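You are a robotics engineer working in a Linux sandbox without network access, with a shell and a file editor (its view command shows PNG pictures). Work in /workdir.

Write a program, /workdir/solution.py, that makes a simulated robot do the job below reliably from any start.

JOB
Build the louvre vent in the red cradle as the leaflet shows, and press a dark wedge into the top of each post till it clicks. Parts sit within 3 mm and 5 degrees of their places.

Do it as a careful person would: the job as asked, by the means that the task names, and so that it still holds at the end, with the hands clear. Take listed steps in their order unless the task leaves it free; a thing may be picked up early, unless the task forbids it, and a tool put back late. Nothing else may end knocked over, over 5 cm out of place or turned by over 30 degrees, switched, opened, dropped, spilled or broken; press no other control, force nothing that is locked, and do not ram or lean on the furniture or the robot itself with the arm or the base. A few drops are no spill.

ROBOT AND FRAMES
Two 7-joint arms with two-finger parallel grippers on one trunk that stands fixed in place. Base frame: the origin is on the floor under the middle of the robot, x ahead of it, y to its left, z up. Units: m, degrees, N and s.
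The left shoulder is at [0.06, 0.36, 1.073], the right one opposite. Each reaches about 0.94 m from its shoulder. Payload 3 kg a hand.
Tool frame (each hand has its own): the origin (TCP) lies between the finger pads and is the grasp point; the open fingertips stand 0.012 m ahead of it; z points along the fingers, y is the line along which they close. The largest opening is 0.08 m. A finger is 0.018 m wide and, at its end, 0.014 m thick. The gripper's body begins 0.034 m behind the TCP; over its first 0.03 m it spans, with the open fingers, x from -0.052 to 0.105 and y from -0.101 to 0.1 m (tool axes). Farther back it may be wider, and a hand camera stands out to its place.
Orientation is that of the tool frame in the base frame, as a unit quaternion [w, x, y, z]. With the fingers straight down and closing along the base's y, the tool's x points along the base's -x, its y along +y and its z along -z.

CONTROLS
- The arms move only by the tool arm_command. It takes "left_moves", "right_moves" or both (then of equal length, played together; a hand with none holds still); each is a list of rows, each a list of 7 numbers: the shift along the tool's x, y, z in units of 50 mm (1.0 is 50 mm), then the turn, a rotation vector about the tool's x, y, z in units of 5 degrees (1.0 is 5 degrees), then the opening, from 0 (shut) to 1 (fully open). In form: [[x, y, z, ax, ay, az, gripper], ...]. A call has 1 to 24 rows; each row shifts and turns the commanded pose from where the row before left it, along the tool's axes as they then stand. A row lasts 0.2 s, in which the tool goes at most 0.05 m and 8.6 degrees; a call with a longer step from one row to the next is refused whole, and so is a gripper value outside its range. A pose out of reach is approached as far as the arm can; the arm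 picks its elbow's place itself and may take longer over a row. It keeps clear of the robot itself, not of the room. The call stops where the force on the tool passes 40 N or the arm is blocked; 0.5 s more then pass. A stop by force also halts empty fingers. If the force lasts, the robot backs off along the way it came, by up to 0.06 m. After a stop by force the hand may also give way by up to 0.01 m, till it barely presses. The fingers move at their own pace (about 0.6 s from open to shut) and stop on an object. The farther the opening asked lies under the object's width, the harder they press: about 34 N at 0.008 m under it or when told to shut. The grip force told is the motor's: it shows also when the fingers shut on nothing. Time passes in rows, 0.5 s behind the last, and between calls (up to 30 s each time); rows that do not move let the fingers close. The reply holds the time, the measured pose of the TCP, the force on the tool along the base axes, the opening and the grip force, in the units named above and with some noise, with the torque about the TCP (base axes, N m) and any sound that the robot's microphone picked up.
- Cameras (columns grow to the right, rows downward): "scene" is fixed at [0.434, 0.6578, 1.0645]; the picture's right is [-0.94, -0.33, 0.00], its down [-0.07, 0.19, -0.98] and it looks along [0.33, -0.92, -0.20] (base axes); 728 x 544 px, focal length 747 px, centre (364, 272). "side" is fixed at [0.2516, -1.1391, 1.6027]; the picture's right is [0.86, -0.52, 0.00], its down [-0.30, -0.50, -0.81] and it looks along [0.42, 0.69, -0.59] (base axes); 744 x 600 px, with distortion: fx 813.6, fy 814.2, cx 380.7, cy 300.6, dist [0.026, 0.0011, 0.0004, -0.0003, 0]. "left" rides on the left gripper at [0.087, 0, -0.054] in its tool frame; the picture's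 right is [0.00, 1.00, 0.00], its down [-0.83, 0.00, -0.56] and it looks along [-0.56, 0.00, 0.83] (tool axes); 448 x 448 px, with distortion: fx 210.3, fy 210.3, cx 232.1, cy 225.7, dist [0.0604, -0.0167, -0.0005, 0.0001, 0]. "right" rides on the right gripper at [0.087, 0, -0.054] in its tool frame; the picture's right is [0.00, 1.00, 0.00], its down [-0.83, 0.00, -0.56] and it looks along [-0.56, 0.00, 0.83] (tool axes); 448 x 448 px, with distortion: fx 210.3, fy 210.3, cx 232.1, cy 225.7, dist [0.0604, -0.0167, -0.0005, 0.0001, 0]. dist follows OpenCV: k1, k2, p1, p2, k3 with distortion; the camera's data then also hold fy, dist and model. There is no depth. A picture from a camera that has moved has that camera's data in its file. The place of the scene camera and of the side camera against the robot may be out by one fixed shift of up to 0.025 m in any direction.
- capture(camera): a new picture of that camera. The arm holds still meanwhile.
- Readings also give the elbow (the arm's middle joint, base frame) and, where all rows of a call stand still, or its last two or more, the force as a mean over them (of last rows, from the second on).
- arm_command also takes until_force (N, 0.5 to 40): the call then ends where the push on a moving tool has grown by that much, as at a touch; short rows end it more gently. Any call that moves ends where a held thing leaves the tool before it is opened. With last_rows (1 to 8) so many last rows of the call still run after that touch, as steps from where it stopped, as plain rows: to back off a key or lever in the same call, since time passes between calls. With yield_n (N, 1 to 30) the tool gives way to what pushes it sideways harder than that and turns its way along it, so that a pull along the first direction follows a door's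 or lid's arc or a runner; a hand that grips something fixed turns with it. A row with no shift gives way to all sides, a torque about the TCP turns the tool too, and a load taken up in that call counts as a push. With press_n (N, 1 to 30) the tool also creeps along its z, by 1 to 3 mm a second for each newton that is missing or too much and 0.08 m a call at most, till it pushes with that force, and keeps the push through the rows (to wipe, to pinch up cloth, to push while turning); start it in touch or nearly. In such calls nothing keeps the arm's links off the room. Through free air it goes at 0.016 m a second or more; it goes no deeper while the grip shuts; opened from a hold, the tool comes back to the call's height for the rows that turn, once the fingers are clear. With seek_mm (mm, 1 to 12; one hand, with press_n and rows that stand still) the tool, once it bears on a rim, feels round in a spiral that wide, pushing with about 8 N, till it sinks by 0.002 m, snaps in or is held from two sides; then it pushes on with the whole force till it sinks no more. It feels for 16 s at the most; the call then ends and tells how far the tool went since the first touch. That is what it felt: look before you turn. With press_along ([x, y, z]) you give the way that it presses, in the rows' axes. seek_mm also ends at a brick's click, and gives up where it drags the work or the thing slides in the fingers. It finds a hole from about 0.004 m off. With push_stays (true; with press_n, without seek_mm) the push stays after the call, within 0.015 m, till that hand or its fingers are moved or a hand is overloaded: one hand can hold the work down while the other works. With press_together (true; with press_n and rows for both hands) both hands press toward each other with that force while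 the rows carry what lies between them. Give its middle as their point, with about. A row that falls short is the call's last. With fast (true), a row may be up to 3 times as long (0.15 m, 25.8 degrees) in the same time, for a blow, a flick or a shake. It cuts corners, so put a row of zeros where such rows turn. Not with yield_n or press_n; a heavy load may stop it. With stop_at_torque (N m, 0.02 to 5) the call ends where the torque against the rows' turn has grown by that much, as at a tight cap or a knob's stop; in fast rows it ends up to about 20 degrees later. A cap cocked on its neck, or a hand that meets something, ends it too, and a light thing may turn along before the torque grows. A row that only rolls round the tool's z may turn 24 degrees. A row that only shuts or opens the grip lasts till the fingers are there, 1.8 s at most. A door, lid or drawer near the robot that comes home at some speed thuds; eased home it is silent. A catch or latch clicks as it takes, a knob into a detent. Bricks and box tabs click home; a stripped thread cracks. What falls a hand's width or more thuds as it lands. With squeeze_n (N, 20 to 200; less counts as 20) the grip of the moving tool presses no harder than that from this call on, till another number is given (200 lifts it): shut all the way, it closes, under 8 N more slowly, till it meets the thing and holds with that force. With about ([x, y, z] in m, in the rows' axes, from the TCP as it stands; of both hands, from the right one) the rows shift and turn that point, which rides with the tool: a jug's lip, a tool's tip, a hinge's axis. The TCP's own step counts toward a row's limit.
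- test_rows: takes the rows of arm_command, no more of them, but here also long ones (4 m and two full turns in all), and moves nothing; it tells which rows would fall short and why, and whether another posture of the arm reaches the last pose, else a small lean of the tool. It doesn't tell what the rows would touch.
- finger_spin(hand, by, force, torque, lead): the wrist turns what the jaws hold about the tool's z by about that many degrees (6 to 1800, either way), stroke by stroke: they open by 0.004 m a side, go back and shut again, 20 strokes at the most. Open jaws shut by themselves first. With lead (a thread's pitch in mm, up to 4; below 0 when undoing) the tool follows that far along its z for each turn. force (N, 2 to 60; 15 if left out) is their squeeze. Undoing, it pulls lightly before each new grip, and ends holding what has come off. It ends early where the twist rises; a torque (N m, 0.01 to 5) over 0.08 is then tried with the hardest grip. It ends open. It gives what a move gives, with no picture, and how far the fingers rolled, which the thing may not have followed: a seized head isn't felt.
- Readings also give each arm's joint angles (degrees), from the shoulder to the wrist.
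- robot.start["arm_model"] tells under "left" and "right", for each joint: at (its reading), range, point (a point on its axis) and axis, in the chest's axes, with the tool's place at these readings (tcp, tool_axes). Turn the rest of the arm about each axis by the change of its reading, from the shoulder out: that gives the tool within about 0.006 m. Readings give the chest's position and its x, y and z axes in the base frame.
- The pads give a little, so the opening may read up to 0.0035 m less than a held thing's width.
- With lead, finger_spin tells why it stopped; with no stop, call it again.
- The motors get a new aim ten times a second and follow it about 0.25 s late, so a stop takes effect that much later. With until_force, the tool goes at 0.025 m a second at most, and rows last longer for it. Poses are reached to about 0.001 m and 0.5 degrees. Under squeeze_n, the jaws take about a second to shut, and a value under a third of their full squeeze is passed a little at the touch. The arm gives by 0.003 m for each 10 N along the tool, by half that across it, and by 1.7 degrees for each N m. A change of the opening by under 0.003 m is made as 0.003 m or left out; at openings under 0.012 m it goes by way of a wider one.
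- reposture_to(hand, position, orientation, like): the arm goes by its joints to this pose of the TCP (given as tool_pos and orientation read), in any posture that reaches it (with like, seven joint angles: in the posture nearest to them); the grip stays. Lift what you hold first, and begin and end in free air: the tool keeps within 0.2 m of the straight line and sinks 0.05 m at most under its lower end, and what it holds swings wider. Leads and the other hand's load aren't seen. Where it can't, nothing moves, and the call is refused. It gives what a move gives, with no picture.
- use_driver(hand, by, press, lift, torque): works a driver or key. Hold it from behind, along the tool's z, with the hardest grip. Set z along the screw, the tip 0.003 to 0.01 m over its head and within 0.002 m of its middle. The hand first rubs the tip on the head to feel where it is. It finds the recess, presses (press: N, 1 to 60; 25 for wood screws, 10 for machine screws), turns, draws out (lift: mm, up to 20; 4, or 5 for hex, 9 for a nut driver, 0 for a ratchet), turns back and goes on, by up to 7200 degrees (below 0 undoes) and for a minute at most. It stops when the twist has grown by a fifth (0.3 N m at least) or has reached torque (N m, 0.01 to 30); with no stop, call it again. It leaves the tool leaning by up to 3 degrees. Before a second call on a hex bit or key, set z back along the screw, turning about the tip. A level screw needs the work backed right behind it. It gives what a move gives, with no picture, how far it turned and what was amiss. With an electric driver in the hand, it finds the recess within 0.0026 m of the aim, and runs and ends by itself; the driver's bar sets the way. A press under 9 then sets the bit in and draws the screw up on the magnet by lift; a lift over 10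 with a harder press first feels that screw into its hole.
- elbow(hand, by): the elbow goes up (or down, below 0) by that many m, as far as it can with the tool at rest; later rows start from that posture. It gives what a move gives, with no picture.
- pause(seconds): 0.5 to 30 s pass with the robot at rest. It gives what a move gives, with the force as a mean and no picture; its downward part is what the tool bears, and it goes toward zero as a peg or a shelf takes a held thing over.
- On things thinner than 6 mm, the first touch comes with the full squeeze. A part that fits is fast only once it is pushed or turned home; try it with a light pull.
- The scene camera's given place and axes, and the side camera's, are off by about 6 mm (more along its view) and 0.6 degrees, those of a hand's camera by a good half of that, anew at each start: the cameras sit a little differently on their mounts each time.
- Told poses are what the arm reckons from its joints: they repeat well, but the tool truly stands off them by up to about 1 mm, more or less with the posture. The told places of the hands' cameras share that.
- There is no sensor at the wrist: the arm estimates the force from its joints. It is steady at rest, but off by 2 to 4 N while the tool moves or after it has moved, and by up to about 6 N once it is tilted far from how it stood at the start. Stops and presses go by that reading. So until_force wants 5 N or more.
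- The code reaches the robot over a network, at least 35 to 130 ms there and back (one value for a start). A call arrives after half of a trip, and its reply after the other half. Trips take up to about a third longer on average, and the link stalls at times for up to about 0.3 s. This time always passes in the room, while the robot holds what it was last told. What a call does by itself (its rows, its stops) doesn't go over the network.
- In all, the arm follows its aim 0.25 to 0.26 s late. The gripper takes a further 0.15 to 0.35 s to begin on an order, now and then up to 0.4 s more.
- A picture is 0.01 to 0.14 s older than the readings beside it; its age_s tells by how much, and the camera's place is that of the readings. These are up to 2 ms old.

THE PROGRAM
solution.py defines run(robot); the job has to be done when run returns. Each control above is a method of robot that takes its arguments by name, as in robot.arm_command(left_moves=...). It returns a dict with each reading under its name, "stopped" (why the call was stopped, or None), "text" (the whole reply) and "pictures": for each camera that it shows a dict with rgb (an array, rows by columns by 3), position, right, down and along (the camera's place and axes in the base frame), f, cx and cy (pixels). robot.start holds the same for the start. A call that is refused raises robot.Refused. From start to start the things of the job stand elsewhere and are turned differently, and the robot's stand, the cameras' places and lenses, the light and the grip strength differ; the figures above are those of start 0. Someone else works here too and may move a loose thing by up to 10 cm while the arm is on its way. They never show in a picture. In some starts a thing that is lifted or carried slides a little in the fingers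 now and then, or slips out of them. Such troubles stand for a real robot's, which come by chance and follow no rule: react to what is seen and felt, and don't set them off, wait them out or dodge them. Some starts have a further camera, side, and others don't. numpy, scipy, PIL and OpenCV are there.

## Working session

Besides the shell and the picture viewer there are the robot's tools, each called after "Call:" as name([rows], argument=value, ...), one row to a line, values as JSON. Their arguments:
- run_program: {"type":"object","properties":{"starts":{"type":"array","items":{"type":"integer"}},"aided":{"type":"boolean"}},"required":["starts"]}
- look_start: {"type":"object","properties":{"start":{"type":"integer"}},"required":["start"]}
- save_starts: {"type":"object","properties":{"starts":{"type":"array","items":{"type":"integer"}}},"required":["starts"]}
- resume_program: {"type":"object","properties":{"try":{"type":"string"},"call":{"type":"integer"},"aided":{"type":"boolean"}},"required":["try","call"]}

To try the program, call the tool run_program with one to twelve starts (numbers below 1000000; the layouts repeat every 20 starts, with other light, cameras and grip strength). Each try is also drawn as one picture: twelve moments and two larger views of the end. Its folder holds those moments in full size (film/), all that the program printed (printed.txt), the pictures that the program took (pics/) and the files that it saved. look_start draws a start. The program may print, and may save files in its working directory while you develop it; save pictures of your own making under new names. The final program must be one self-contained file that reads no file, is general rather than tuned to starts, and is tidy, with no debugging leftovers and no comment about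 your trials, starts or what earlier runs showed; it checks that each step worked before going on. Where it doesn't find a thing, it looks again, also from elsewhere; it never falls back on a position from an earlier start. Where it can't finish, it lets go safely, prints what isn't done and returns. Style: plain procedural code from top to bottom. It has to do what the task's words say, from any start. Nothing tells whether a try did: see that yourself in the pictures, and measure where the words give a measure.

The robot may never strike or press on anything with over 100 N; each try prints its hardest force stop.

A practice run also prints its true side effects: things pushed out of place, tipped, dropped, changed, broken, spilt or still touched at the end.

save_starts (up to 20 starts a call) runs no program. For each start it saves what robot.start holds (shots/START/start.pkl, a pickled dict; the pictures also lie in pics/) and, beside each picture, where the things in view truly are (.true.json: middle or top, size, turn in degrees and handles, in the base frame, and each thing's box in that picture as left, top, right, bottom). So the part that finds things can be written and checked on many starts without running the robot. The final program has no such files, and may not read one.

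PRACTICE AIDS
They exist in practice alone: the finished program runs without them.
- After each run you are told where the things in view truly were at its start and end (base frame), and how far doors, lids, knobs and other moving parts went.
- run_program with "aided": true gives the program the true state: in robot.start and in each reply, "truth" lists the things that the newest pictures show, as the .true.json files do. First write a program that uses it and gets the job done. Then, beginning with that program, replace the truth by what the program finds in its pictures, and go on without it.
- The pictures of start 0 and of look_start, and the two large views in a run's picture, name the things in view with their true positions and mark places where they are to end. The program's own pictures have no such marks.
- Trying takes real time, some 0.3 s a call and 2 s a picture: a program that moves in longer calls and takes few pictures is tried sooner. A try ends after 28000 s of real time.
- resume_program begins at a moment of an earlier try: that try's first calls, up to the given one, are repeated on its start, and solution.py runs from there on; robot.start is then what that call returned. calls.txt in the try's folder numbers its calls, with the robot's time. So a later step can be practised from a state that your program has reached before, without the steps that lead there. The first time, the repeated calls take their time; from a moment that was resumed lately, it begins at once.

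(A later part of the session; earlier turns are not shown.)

View /workdir/pics/m_scene.png

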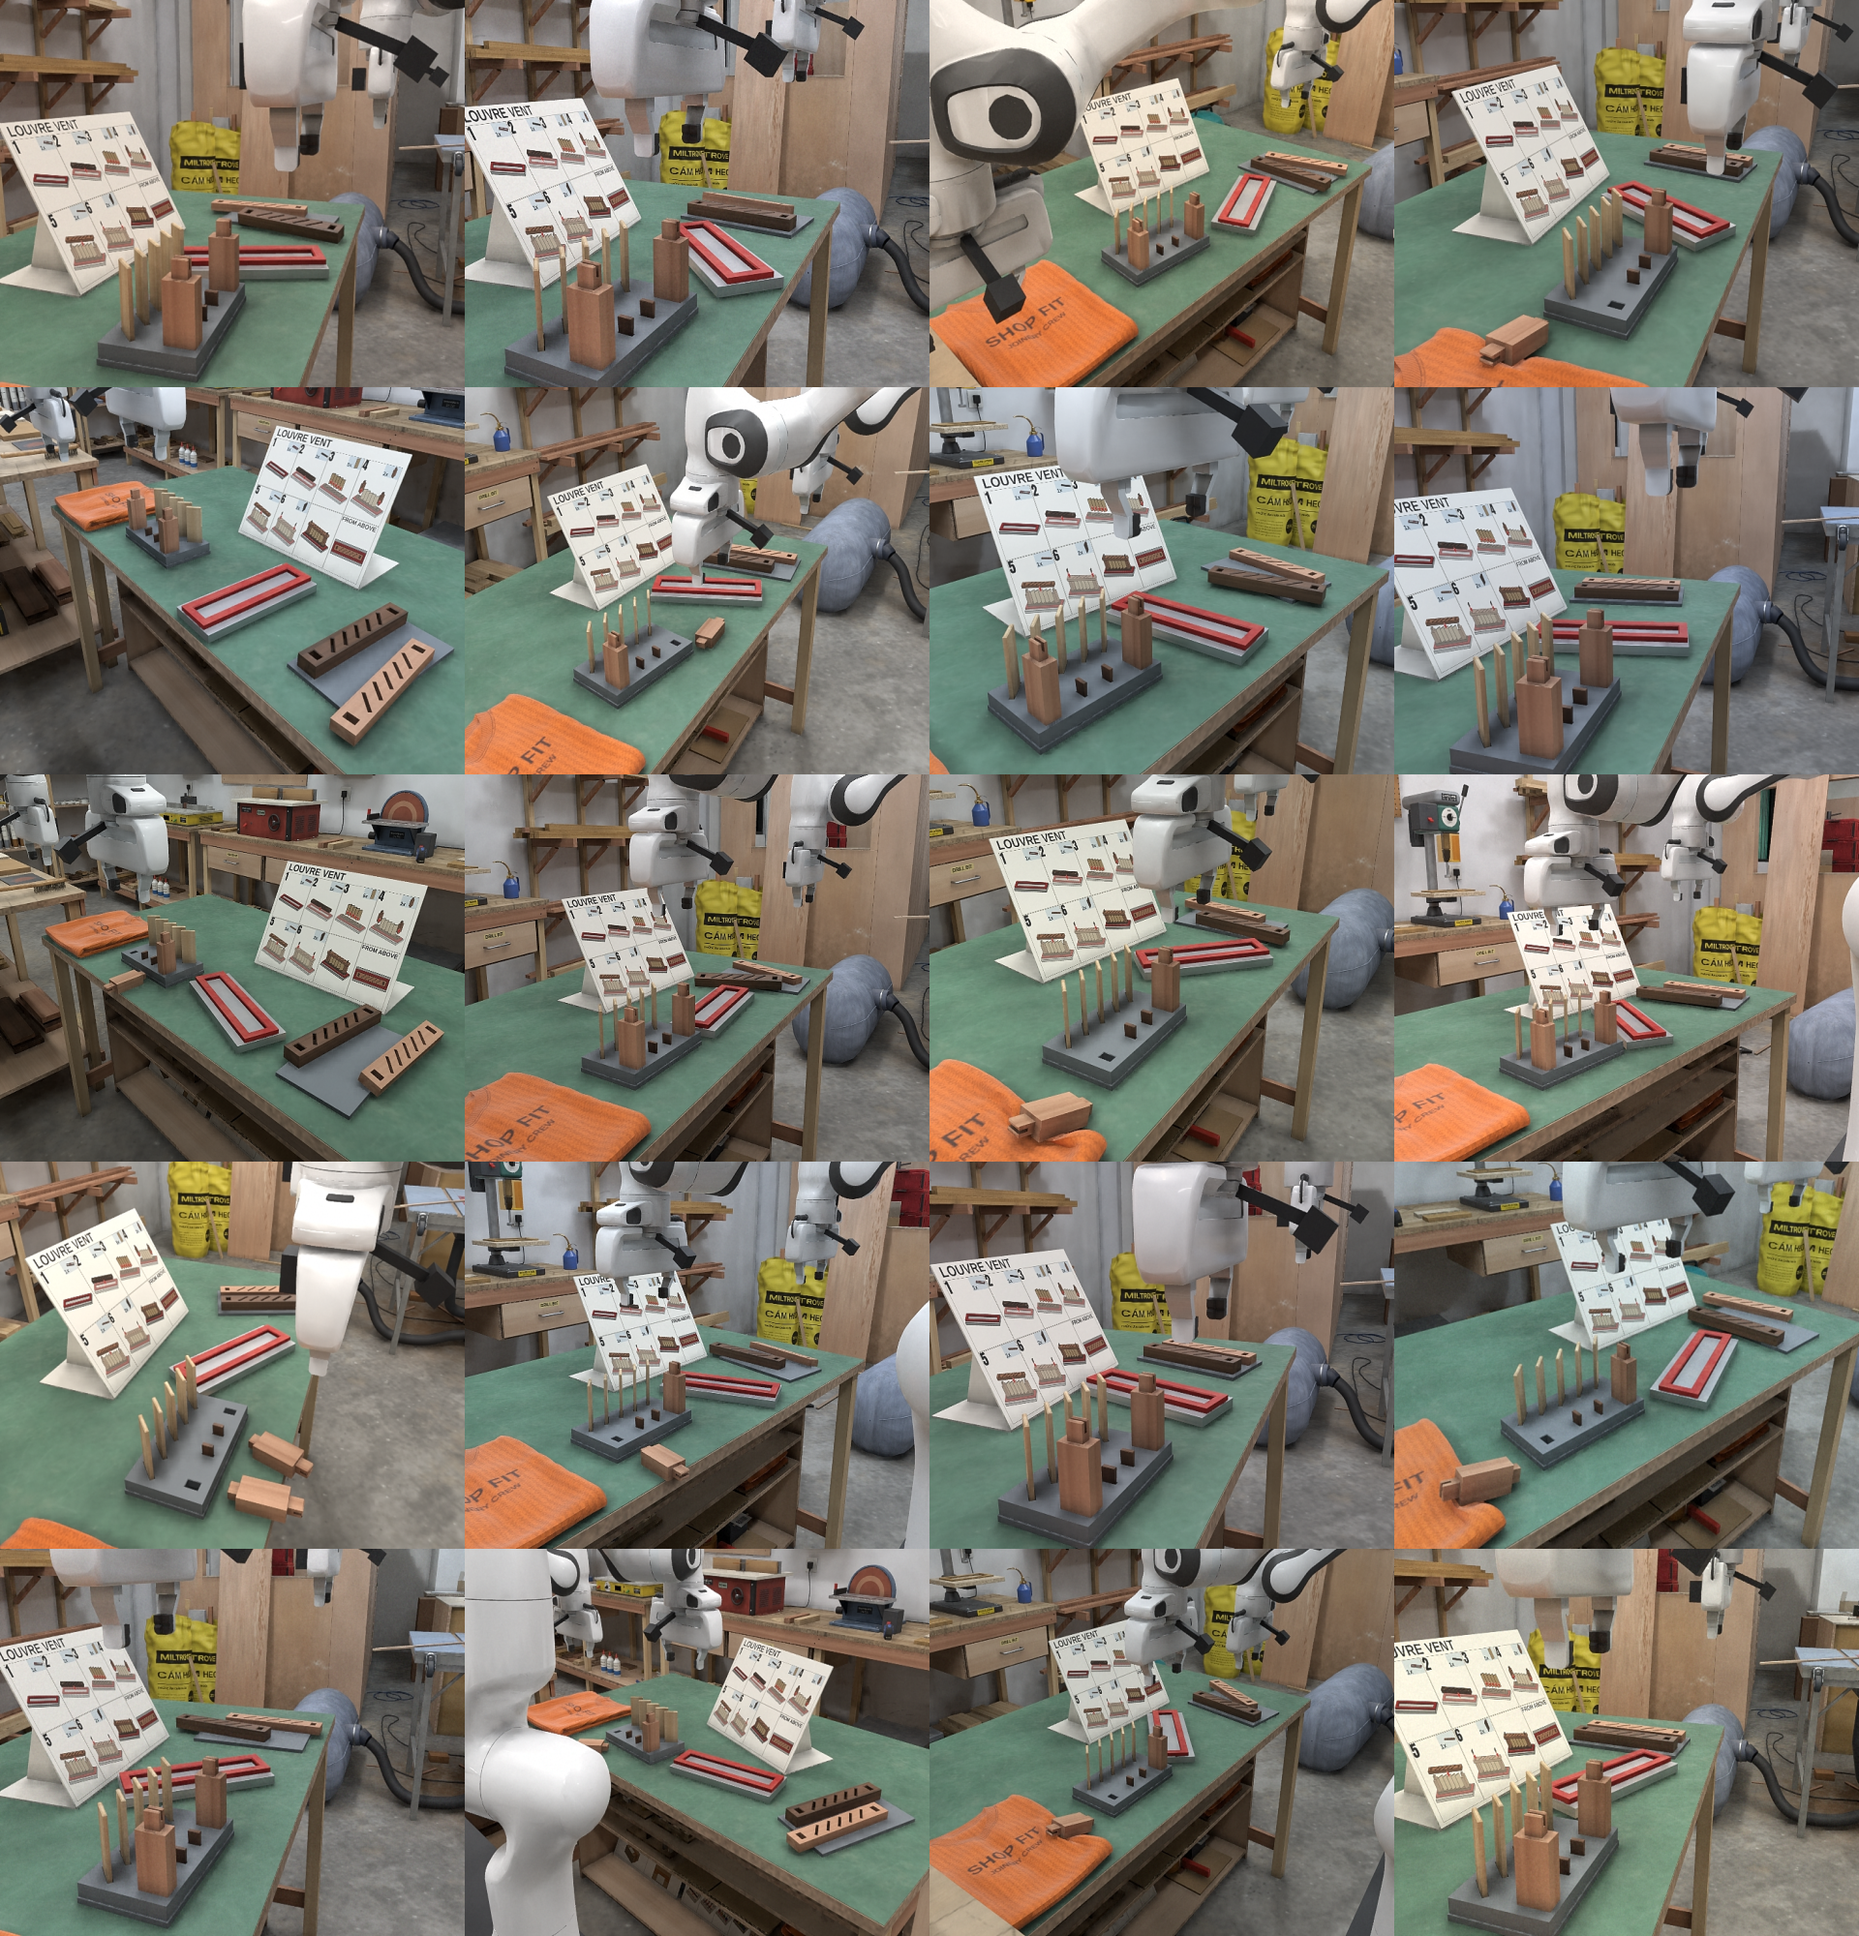

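View /workdir/pics/m_side.png

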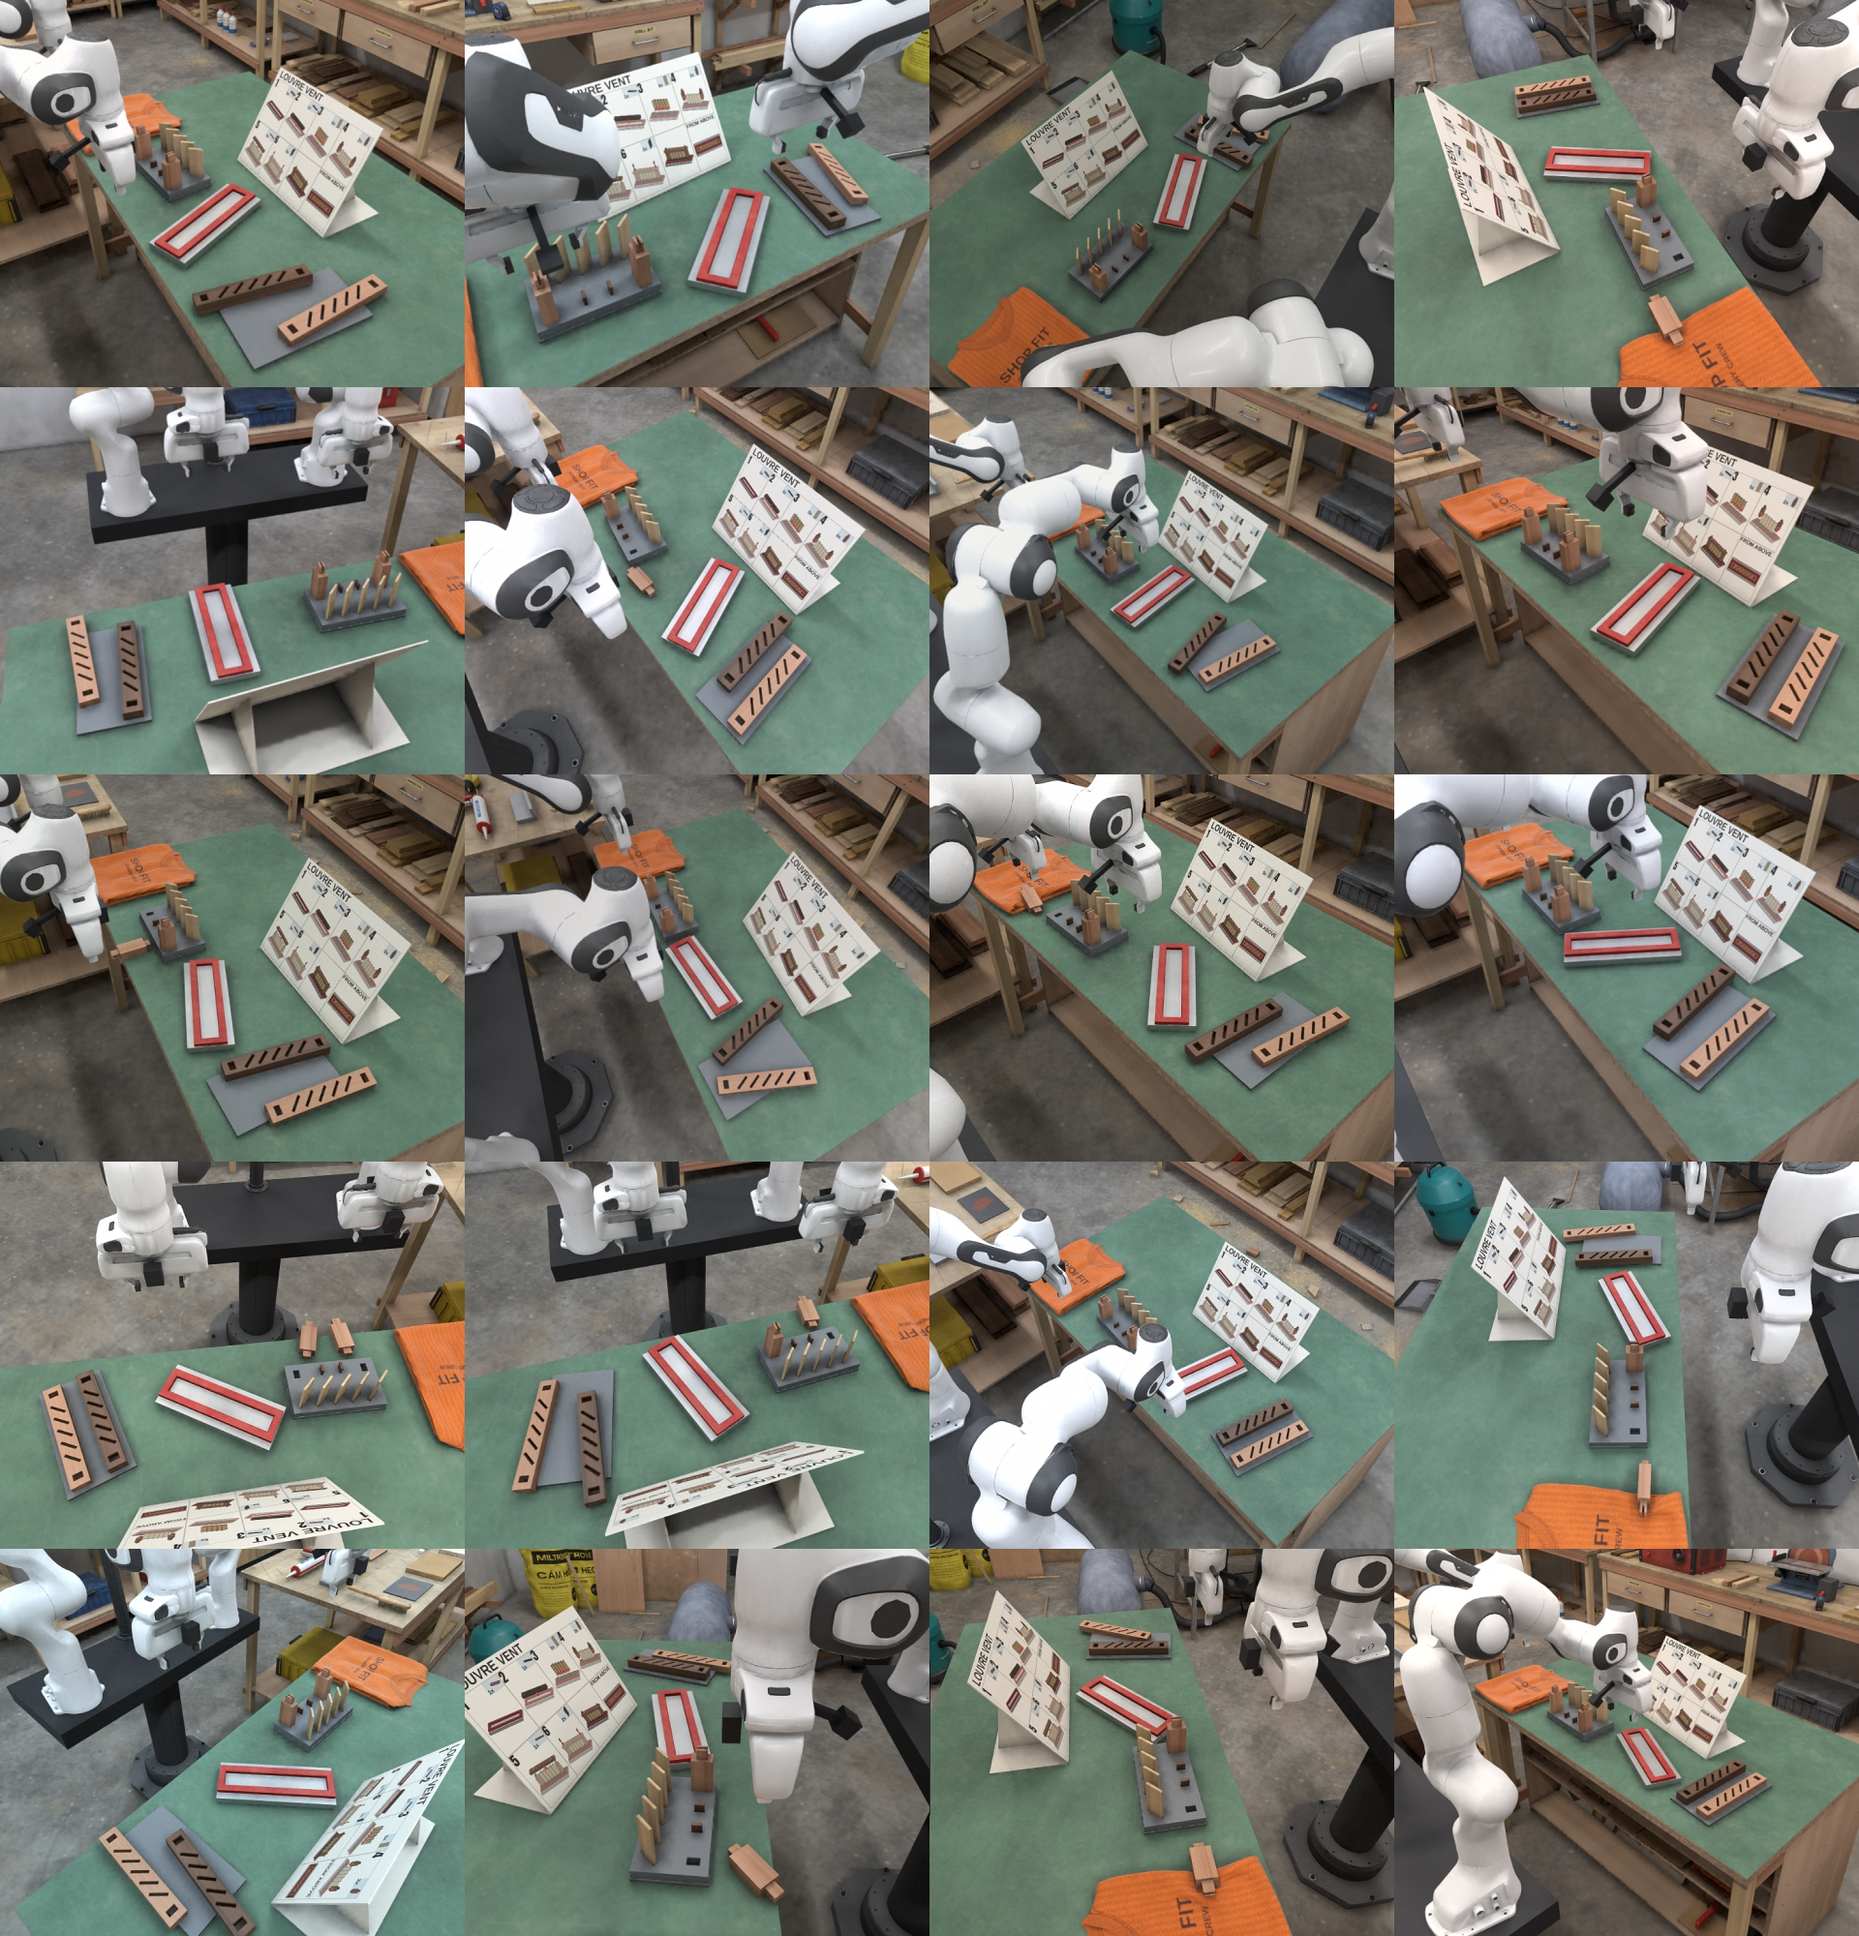

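```bash
cd /workdir; python3 -c "
import cv2,numpy as np
im=cv2.imread('shots/19/pics/000_scene.png')[100:400,0:330]
a=cv2.resize(im,None,fx=3,fy=3,interpolation=cv2.INTER_CUBIC)
im=cv2.imread('shots/10/pics/000_side.png')[50:350,370:700]
b=cv2.resize(im,None,fx=3,fy=3,interpolation=cv2.INTER_CUBIC)
cv2.imwrite('pics/a.png',np.hstack([a,b]))
"
```

```text
(no output)
```

View /workdir/pics/a.png

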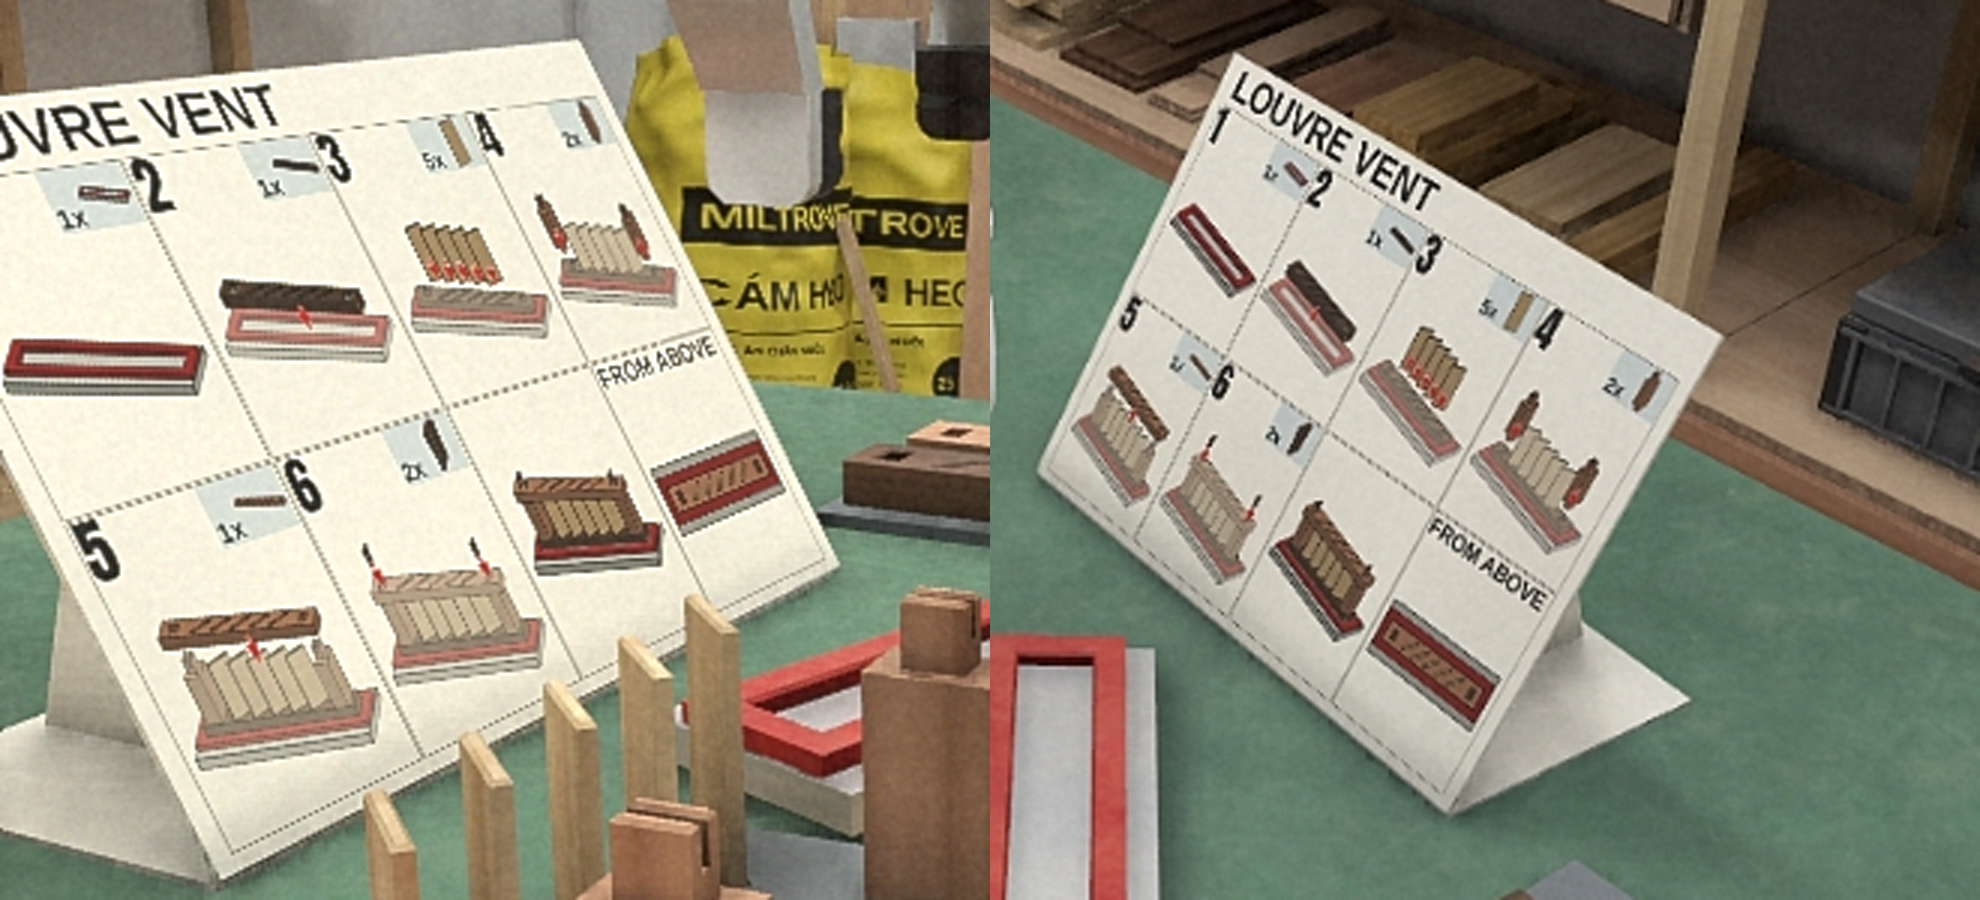

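```bash
mkdir -p /workdir/dev; cd /workdir; cat > dev/base0.py <<'E'
import os, time, pickle
import numpy as np, cv2
from scipy.spatial.transform import Rotation as Rot

def quat_R(q): return Rot.from_quat([q[1],q[2],q[3],q[0]]).as_matrix()
def rv(v): return Rot.from_rotvec(v).as_matrix()
def Rz(d): return rv([0,0,np.radians(d)])
def down(yaw=0,tilt=0): return Rz(yaw)@np.diag([-1.,1,-1])@rv([0,np.radians(tilt),0])
S={}
def pose(h): return np.array(S['r'][h+'_tool_pos']),quat_R(S['r'][h+'_orientation'])
def rows_to(p0,R0,p,R,g,step=0.049,ang=8.4):
    w=Rot.from_matrix(R0.T@R).as_rotvec()
    n=int(max(1,np.ceil(np.linalg.norm(p-p0)/step),np.ceil(np.degrees(np.linalg.norm(w))/ang)))
    return [list((R0@rv(w*i/n)).T@(p-p0)/n/0.05)+list(np.degrees(w)/n/5)+[g] for i in range(n)]
def move(h,p,R,g=1,step=0.049,**kw):
    rows=rows_to(*pose(h),np.array(p,float),R,g,step)
    for i in range(0,len(rows),24):
        t=time.time()
        S['r']=S['robot'].arm_command(**{h+'_moves':[[float(x) for x in r] for r in rows[i:i+24]]},**kw)
    q,Q=pose(h)
    print('move',h,np.round(p,4),'err',np.round((q-p)*1e3,1),np.round(np.degrees(Rot.from_matrix(Q@R.T).as_rotvec()),2),S['r']['stopped'],'F',S['r'][h+'_wrist_force'],'t',S['r']['t'],'real %.2f'%(time.time()-t),list(S['r']['pictures']),S['r'][h+'_joint angles'])
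    return S['r']
N=[0]
def snap(c,tag=''):
    t=time.time()
    r=S['robot'].capture(camera=c)
    N[0]+=1
    d={k:v for k,v in r.items() if k!='pictures'}
    d['pictures']={k:dict(v) for k,v in r['pictures'].items()}
    pickle.dump(d,open('snap%03d_%s_%s.pkl'%(N[0],c,tag),'wb'))
    print('snap',N[0],c,tag,'real %.2f'%(time.time()-t))
    return r
def things(name): return [t for t in S['robot'].start['truth'] if t['name']==name]
E
cat > dev/e1.py <<'E'
def run(robot):
    S['robot']=robot; S['r']=robot.start
    print(os.getcwd()); print(robot.start.keys()); print(robot.start['truth'])
    r=move('right',[0.70,-0.19,0.92],down(0,0))
    print(r['text'])
    r=snap('right'); print(r.keys()); print(r['text'])
    move('right',[0.70,-0.19,0.86],down(0,-20)); snap('right')
    move('right',[0.70,-0.19,0.90],down(90,0)); snap('right')
    move('right',[0.70,-0.43,0.90],down(90,0)); snap('right')
    move('right',[0.72,-0.43,0.83],down(90,0)); snap('right')
    move('right',[0.70,-0.43,0.81],down(0,0)); snap('right')
    move('right',[0.70,-0.537,0.81],down(0,0)); snap('right')
    move('right',[0.70,-0.537,0.83],down(90,0)); snap('right')
    move('right',[0.60,-0.4,1.0],down(0,0))
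    print(robot.test_rows(right_moves=[[-6,0,0,0,0,0,1]]))
    move('left',[0.68,0.18,0.92],down(0,0)); snap('left')
    move('left',[0.66,0.268,0.90],down(0,0)); snap('left')
    move('left',[0.62,0.268,0.90],down(0,-30)); snap('left')
    move('left',[0.62,0.18,0.83],down(0,-30)); snap('left')
    move('left',[0.62,0.18,0.93],down(0,0))
    move('left',[0.70,0.268,0.93],down(-90,0)); snap('left')
    move('left',[0.70,0.18,0.93],down(-45,0)); snap('left')
    print(S['r']['text'])
E
cat dev/base0.py dev/e1.py > solution.py
```

```text
(no output)
```

Call:
run_program(starts=[4], aided=true)

```text
start 4: the program ran to its end; ended at 30 s after 31 calls; force stops 0; side effects: none; picture: runs/002_start4/film.png
truly, at the start (base frame, m): red vent cradle middle [0.714, -0.189, 0.755], turned 179.0 degrees; dark bottom rail middle [0.778, -0.429, 0.762], turned -2.0 degrees; light top rail middle [0.719, -0.537, 0.759], turned -175.0 degrees; pale slat middle [0.756, 0.265, 0.804], turned -46.0 degrees; pale slat middle [0.756, 0.221, 0.804], turned -46.0 degrees; pale slat middle [0.755, 0.177, 0.804], turned -46.0 degrees; pale slat middle [0.754, 0.133, 0.804], turned -46.0 degrees; pale slat middle [0.754, 0.089, 0.804], turned -46.0 degrees; tenoned post middle [0.676, 0.268, 0.812], turned -91.0 degrees; tenoned post middle [0.674, 0.088, 0.812], turned -91.0 degrees; dark wedge middle [0.675, 0.203, 0.773], turned -91.0 degrees; dark wedge middle [0.675, 0.153, 0.773], turned -91.0 degrees; slat rack middle [0.715, 0.177, 0.754], turned -91.0 degrees
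truly, at the end (base frame, m): red vent cradle middle [0.714, -0.189, 0.755], turned 179.0 degrees; dark bottom rail middle [0.778, -0.429, 0.762], turned -2.0 degrees; light top rail middle [0.719, -0.537, 0.759], turned -175.0 degrees; pale slat middle [0.756, 0.265, 0.804], turned -46.0 degrees; pale slat middle [0.756, 0.221, 0.804], turned -46.0 degrees; pale slat middle [0.755, 0.177, 0.804], turned -46.0 degrees; pale slat middle [0.754, 0.133, 0.804], turned -46.0 degrees; pale slat middle [0.754, 0.089, 0.804], turned -46.0 degrees; tenoned post middle [0.676, 0.268, 0.812], turned -91.0 degrees; tenoned post middle [0.674, 0.088, 0.812], turned -91.0 degrees; dark wedge middle [0.675, 0.203, 0.773], turned -91.0 degrees; dark wedge middle [0.675, 0.153, 0.773], turned -91.0 degrees; slat rack middle [0.715, 0.177, 0.754], turned -91.0 degrees; vent rail board middle [0.776, -0.471, 0.744], turned -92.0 degrees; orange work shirt middle [0.723, 0.53, 0.751], its own corners (two of the hem, then the upper outer ends) [[0.881, 0.575, 0.748], [0.881, 0.483, 0.75], [0.778, 0.43, 0.75], [0.778, 0.63, 0.75]], the middle of its top edge [0.906, 0.53, 0.742], 29% lying open; louvre vent leaflet middle [1.033, -0.094, 0.873], turned -87.0 degrees
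': [0.757, 0.789]}, {'name': 'dark wedge', 'centre': [0.675, 0.153, 0.773], 'size': [0.007, 0.02, 0.032], 'yaw': -91.0, 'tilt': 0, 'foot_top_z': [0.757, 0.789]}, {'name': 'vent rail board', 'centre': [0.776, -0.471, 0.744], 'size': [0.16, 0.29, 0.009], 'yaw': -92.0, 'tilt': 0, 'foot_top_z': [0.74, 0.749]}, {'name': 'slat rack', 'centre': [0.715, 0.177, 0.754], 'size': [0.24, 0.14, 0.029], 'yaw': -91.0, 'tilt': 0, 'foot_top_z': [0.74, 0.769]}], 'pictures': {}}
move left [0.68 0.18 0.92] err [-0.7  0.  -0.5] [ 0.11  0.34 -0.11] None F [0.4, 1.6, 0.3] t 20.2 real 1.03 [] [9.8, 26.8, 7.0, 104.7, -4.1, 49.1, 18.8]
snap 9 left  real 0.54
move left [0.66  0.268 0.9  ] err [0.5 0.3 0. ] [-0.23 -0.46  0.  ] None F [-0.1, 1.2, 1.6] t 21.4 real 0.69 [] [3.6, 22.6, 5.3, 114.9, -2.8, 42.1, 10.5]
snap 10 left  real 0.50
move left [0.62  0.268 0.9  ] err [-0.4 -0.4  0.6] [0.08 0.09 0.14] None F [-0.1, 0.4, 0.8] t 22.9 real 0.91 [] [29.4, 16.1, -24.3, 140.0, -30.3, -5.1, 38.7]
snap 11 left  real 0.64
move left [0.62 0.18 0.83] err [-0.1  0.   0.2] [0.16 0.2  0.28] None F [0.0, 0.7, 0.0] t 24.1 real 0.82 [] [46.7, 31.5, -31.0, 133.6, -23.2, -10.0, 47.5]
snap 12 left  real 0.72
move left [0.62 0.18 0.93] err [-0.7  0.   0.2] [-0.11 -0.23 -0.46] None F [-0.5, 0.2, -0.5] t 25.6 real 1.01 [] [10.8, 16.9, 7.3, 118.5, -2.9, 44.5, 19.5]
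move left [0.7   0.268 0.93 ] err [ 0.3  0.8 -0.6] [-0.32  0.16 -0.  ] None F [1.5, 0.2, -0.1] t 28.3 real 1.77 [] [-9.2, 27.3, 19.1, 104.1, -10.8, 50.5, -75.2]
snap 13 left  real 0.51
move left [0.7  0.18 0.93] err [ 0.4  0.1 -0.2] [ 0.11 -0.04  0.33] None F [0.0, 0.8, 0.1] t 30.2 real 1.04 [] [4.6, 29.4, 12.7, 99.4, -8.0, 51.9, -24.1]
snap 14 left  real 0.71
t: 30.2
left_tool_pos: [0.7004, 0.1801, 0.9298]
left_orientation: [0.0, 0.38, 0.925, 0.001]
left_wrist_force: [0.0, 0.8, 0.1]
left_wrist_torque: [-0.13, 0.04, -0.03]
left_opening: 0.08
left_gripper_force: 0.0
left_joint angles: [4.6, 29.4, 12.7, 99.4, -8.0, 51.9, -24.1]
left_elbow: [0.2829, 0.324, 1.3089]
right_tool_pos: [0.6002, -0.3999, 1.0006]
right_orientation: [0.0, 0.004, 1.0, -0.001]
right_wrist_force: [-0.1, -1.4, 0.1]
right_wrist_torque: [0.13, 0.06, -0.08]
right_opening: 0.08
right_gripper_force: 0.1
right_joint angles: [-15.6, 3.7, 11.5, 125.1, -1.1, 51.3, -3.0]
right_elbow: [0.1619, -0.3711, 1.383]
left joints allow a turn about the tool's z of: [210.0, -170.0]
chest position: [-0.0001, 0.0003, 1.0731]
chest axes: [[1.0, 0.0, 0.0001], [0.0, 1.0, -0.0002], [-0.0001, 0.0002, 1.0]]
```

```bash
cd /workdir; ls -R runs | head -60; cut -c1-420 runs/002_start4/printed.txt | head -70; cut -c1-200 runs/002_start4/calls.txt | head
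```

```text
runs:
002_start4

runs/002_start4:
calls.txt
film
film.png
pics
printed.txt
snap001_right_.pkl
snap002_right_.pkl
snap003_right_.pkl
snap004_right_.pkl
snap005_right_.pkl
snap006_right_.pkl
snap007_right_.pkl
snap008_right_.pkl
snap009_left_.pkl
snap010_left_.pkl
snap011_left_.pkl
snap012_left_.pkl
snap013_left_.pkl
snap014_left_.pkl
solution.py

runs/002_start4/film:
00_0s.png
01_6s.png
02_6s.png
03_12s.png
04_12s.png
05_19s.png
06_19s.png
07_24s.png
08_24s.png
09_30s.png
10_30s.png
11_30s.png

runs/002_start4/pics:
000_left.json
000_left.png
000_right.json
000_right.png
000_scene.json
000_scene.png
000_side.json
000_side.png
002_right.json
002_right.png
004_right.json
004_right.png
007_right.json
007_right.png
009_right.json
009_right.png
011_right.json
011_right.png
014_right.json
014_right.png
/workdir/runs/002_start4
dict_keys(['stopped', 'text', 't', 'left_tool_pos', 'left_orientation', 'left_wrist_force', 'left_wrist_torque', 'left_opening', 'left_gripper_force', 'left_joint angles', 'left_elbow', 'right_tool_pos', 'right_orientation', 'right_wrist_force', 'right_wrist_torque', 'right_opening', 'right_gripper_force', 'right_joint angles', 'right_elbow', 'chest position', 'chest axes', 'truth', 'pictures', 'arm_model'])
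[{'name': 'red vent cradle', 'centre': [0.714, -0.189, 0.755], 'size': [0.31, 0.12, 0.03], 'yaw': 179.0, 'tilt': 0, 'foot_top_z': [0.74, 0.77]}, {'name': 'dark bottom rail', 'centre': [0.778, -0.429, 0.762], 'size': [0.27, 0.044, 0.026], 'yaw': -2.0, 'tilt': 0, 'foot_top_z': [0.749, 0.775]}, {'name': 'light top rail', 'centre': [0.719, -0.537, 0.759], 'size': [0.27, 0.044, 0.02], 'yaw': -175.0, 'tilt': 0, 'foot_top_z
move right [ 0.7  -0.19  0.92] err [ 0.2  0.3 -0.1] [0.   0.11 0.11] None F [-1.3, -1.7, 0.5] t 1.9 real 1.11 [] [12.4, 29.3, 2.9, 100.4, -1.7, 50.5, 15.8]
t: 1.9
left_tool_pos: [0.4745, 0.242, 1.0001]
left_orientation: [0.0, 0.0, 1.0, 0.0]
left_wrist_force: [1.3, 0.3, 0.1]
left_wrist_torque: [-0.07, 0.09, -0.05]
left_opening: 0.08
left_gripper_force: 0.1
left_joint angles: [8.8, -14.7, 7.1, 146.0, 2.4, 48.5, 14.0]
left_elbow: [0.0581, 0.3499, 1.399]
right_tool_pos: [0.7002, -0.1897, 0.9199]
right_orientation: [-0.001, -0.001, 1.0, 0.0]
right_wrist_force: [-1.3, -1.7, 0.5]
right_wrist_torque: [0.34, -0.13, -0.01]
right_opening: 0.08
right_gripper_force: 0.1
right_joint angles: [12.4, 29.3, 2.9, 100.4, -1.7, 50.5, 15.8]
right_elbow: [0.28, -0.3078, 1.3081]
right joints allow a turn about the tool's z of: [110.0, -250.0]
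chest position: [0.0002, 0.0001, 1.0731]
chest axes: [[1.0, 0.0001, -0.0001], [-0.0001, 1.0, 0.0], [0.0001, 0.0, 1.0]]
snap 1 right  real 0.45
dict_keys(['stopped', 'text', 'taken', 'truth', 'pictures'])
taken
move right [ 0.7  -0.19  0.86] err [ 0.  -0.2  0.4] [ 0.04 -0.04 -0.23] None F [0.2, 0.8, 1.0] t 3.3 real 0.76 [] [19.0, 30.7, -4.6, 116.1, -11.5, 14.3, 26.4]
snap 2 right  real 0.47
move right [ 0.7  -0.19  0.9 ] err [-0.8 -0.6 -0.3] [-0.24 -0.08  0.32] None F [0.2, -0.5, -0.2] t 6.2 real 1.53 [] [-6.7, 33.4, 24.4, 100.7, -17.6, 49.6, -64.7]
snap 3 right  real 0.56
move right [ 0.7  -0.43  0.9 ] err [-1.3  0.3 -1.1] [ 0.4   0.24 -0.08] None F [-0.7, 0.4, 0.5] t 7.8 real 0.91 [] [-25.5, 29.9, 21.0, 105.5, -13.5, 47.4, -87.7]
snap 4 right  real 0.47
move right [ 0.72 -0.43  0.83] err [ 0.3 -0.4  0.7] [-0.08 -0.24 -0.16] None F [1.1, -0.6, 1.7] t 8.8 real 0.59 [] [-22.4, 39.8, 18.0, 100.1, -17.1, 42.5, -85.5]
snap 5 right  real 0.43
move right [ 0.7  -0.43  0.81] err [ 0.6 -0.3 -0.6] [ 0.   -0.11 -0.23] None F [0.2, -0.8, 2.0] t 11.7 real 1.90 [] [-6.8, 37.7, 0.6, 105.2, -0.6, 37.0, -5.6]
snap 6 right  real 0.63
move right [ 0.7   -0.537  0.81 ] err [0.  1.2 0.6] [0.23 0.   0.11] None F [1.2, 0.6, 1.1] t 12.9 real 0.81 [] [-15.4, 40.3, 0.0, 100.0, 0.3, 39.8, -15.8]
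snap 7 right  real 0.43
move right [ 0.7   -0.537  0.83 ] err [ 0.4 -0.5 -0.3] [-0.49  0.16  0.4 ] None F [0.5, -0.1, 0.6] t 15.8 real 1.72 [] [-30.6, 39.8, 16.7, 99.9, -16.5, 42.8, -95.6]
snap 8 right  real 0.54
move right [ 0.6 -0.4  1. ] err [ 0.3 -0.5  0.2] [-0.11  0.   -0.8 ] None F [1.1, -0.1, 0.6] t 18.6 real 1.77 [] [-15.6, 3.7, 11.5, 125.1, -1.1, 51.2, -2.7]
{'stopped': None, 'text': 'right hand would fall short: row 1 (row 1: the arm is stretched; short by 0.047 m and 0.0 degrees; no clear posture reaches the last pose from here; it does with the tool turned by [0.0, -30.0, 0.0] degrees about the base axes)', 'right hand would fall short': 'row 1 (row 1: the arm is stretched; short by 0.047 m and 0.0 degrees; no clear posture reaches the last pose from here; it does wit
move left [0.68 0.18 0.92] err [-0.7  0.  -0.5] [ 0.11  0.34 -0.11] None F [0.4, 1.6, 0.3] t 20.2 real 1.03 [] [9.8, 26.8, 7.0, 104.7, -4.1, 49.1, 18.8]
snap 9 left  real 0.54
move left [0.66  0.268 0.9  ] err [0.5 0.3 0. ] [-0.23 -0.46  0.  ] None F [-0.1, 1.2, 1.6] t 21.4 real 0.69 [] [3.6, 22.6, 5.3, 114.9, -2.8, 42.1, 10.5]
snap 10 left  real 0.50
move left [0.62  0.268 0.9  ] err [-0.4 -0.4  0.6] [0.08 0.09 0.14] None F [-0.1, 0.4, 0.8] t 22.9 real 0.91 [] [29.4, 16.1, -24.3, 140.0, -30.3, -5.1, 38.7]
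snap 11 left  real 0.64
move left [0.62 0.18 0.83] err [-0.1  0.   0.2] [0.16 0.2  0.28] None F [0.0, 0.7, 0.0] t 24.1 real 0.82 [] [46.7, 31.5, -31.0, 133.6, -23.2, -10.0, 47.5]
snap 12 left  real 0.72
move left [0.62 0.18 0.93] err [-0.7  0.   0.2] [-0.11 -0.23 -0.46] None F [-0.5, 0.2, -0.5] t 25.6 real 1.01 [] [10.8, 16.9, 7.3, 118.5, -2.9, 44.5, 19.5]
move left [0.7   0.268 0.93 ] err [ 0.3  0.8 -0.6] [-0.32  0.16 -0.  ] None F [1.5, 0.2, -0.1] t 28.3 real 1.77 [] [-9.2, 27.3, 19.1, 104.1, -10.8, 50.5, -75.2]
snap 13 left  real 0.51
move left [0.7  0.18 0.93] err [ 0.4  0.1 -0.2] [ 0.11 -0.04  0.33] None F [0.0, 0.8, 0.1] t 30.2 real 1.04 [] [4.6, 29.4, 12.7, 99.4, -8.0, 51.9, -24.1]
snap 14 left  real 0.71
t: 30.2
left_tool_pos: [0.7004, 0.1801, 0.9298]
left_orientation: [0.0, 0.38, 0.925, 0.001]
left_wrist_force: [0.0, 0.8, 0.1]
left_wrist_torque: [-0.13, 0.04, -0.03]
left_opening: 0.08
left_gripper_force: 0.0
left_joint angles: [4.6, 29.4, 12.7, 99.4, -8.0, 51.9, -24.1]
left_elbow: [0.2829, 0.324, 1.3089]
right_tool_pos: [0.6002, -0.3999, 1.0006]
right_orientation: [0.0, 0.004, 1.0, -0.001]
right_wrist_force: [-0.1, -1.4, 0.1]
right_wrist_torque: [0.13, 0.06, -0.08]
right_opening: 0.08
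1 1.9 s arm_command
2 2.0 s capture
3 3.3 s arm_command
4 3.4 s capture
5 6.2 s arm_command
6 6.2 s capture
7 7.8 s arm_command
8 7.9 s capture
9 8.8 s arm_command
10 8.9 s capture
```

```bash
cd /workdir; cat > dev/mont.py <<'E'
import sys,cv2,numpy as np,glob
# usage: mont.py out cols scale files...
out,cols,sc=sys.argv[1],int(sys.argv[2]),float(sys.argv[3])
ims=[]
for f in sys.argv[4:]:
    im=cv2.imread(f); im=cv2.resize(im,None,fx=sc,fy=sc,interpolation=cv2.INTER_CUBIC if sc>1 else cv2.INTER_AREA)
    cv2.putText(im,f.split('/')[-1][:-4],(4,14),0,0.5,(0,255,255),1); ims.append(im)
H=max(i.shape[0] for i in ims);W=max(i.shape[1] for i in ims)
ims=[np.pad(i,((0,H-i.shape[0]),(0,W-i.shape[1]),(0,0))) for i in ims]
while len(ims)%cols: ims.append(np.zeros_like(ims[0]))
cv2.imwrite(out,np.vstack([np.hstack(ims[i:i+cols]) for i in range(0,len(ims),cols)]))
E
P=runs/002_start4/pics; ls $P/*.png | tr '\n' ' '; python3 dev/mont.py pics/a.png 4 1 $(ls $P/*right.png | tail -8);  python3 dev/mont.py pics/b.png 3 1.4 $(ls $P/*left.png | tail -6)
```

```text
runs/002_start4/pics/000_left.png runs/002_start4/pics/000_right.png runs/002_start4/pics/000_scene.png runs/002_start4/pics/000_side.png runs/002_start4/pics/002_right.png runs/002_start4/pics/004_right.png runs/002_start4/pics/007_right.png runs/002_start4/pics/009_right.png runs/002_start4/pics/011_right.png runs/002_start4/pics/014_right.png runs/002_start4/pics/016_right.png runs/002_start4/pics/018_right.png runs/002_start4/pics/023_left.png runs/002_start4/pics/025_left.png runs/002_start4/pics/027_left.png runs/002_start4/pics/030_left.png runs/002_start4/pics/033_left.png runs/002_start4/pics/036_left.png 
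```

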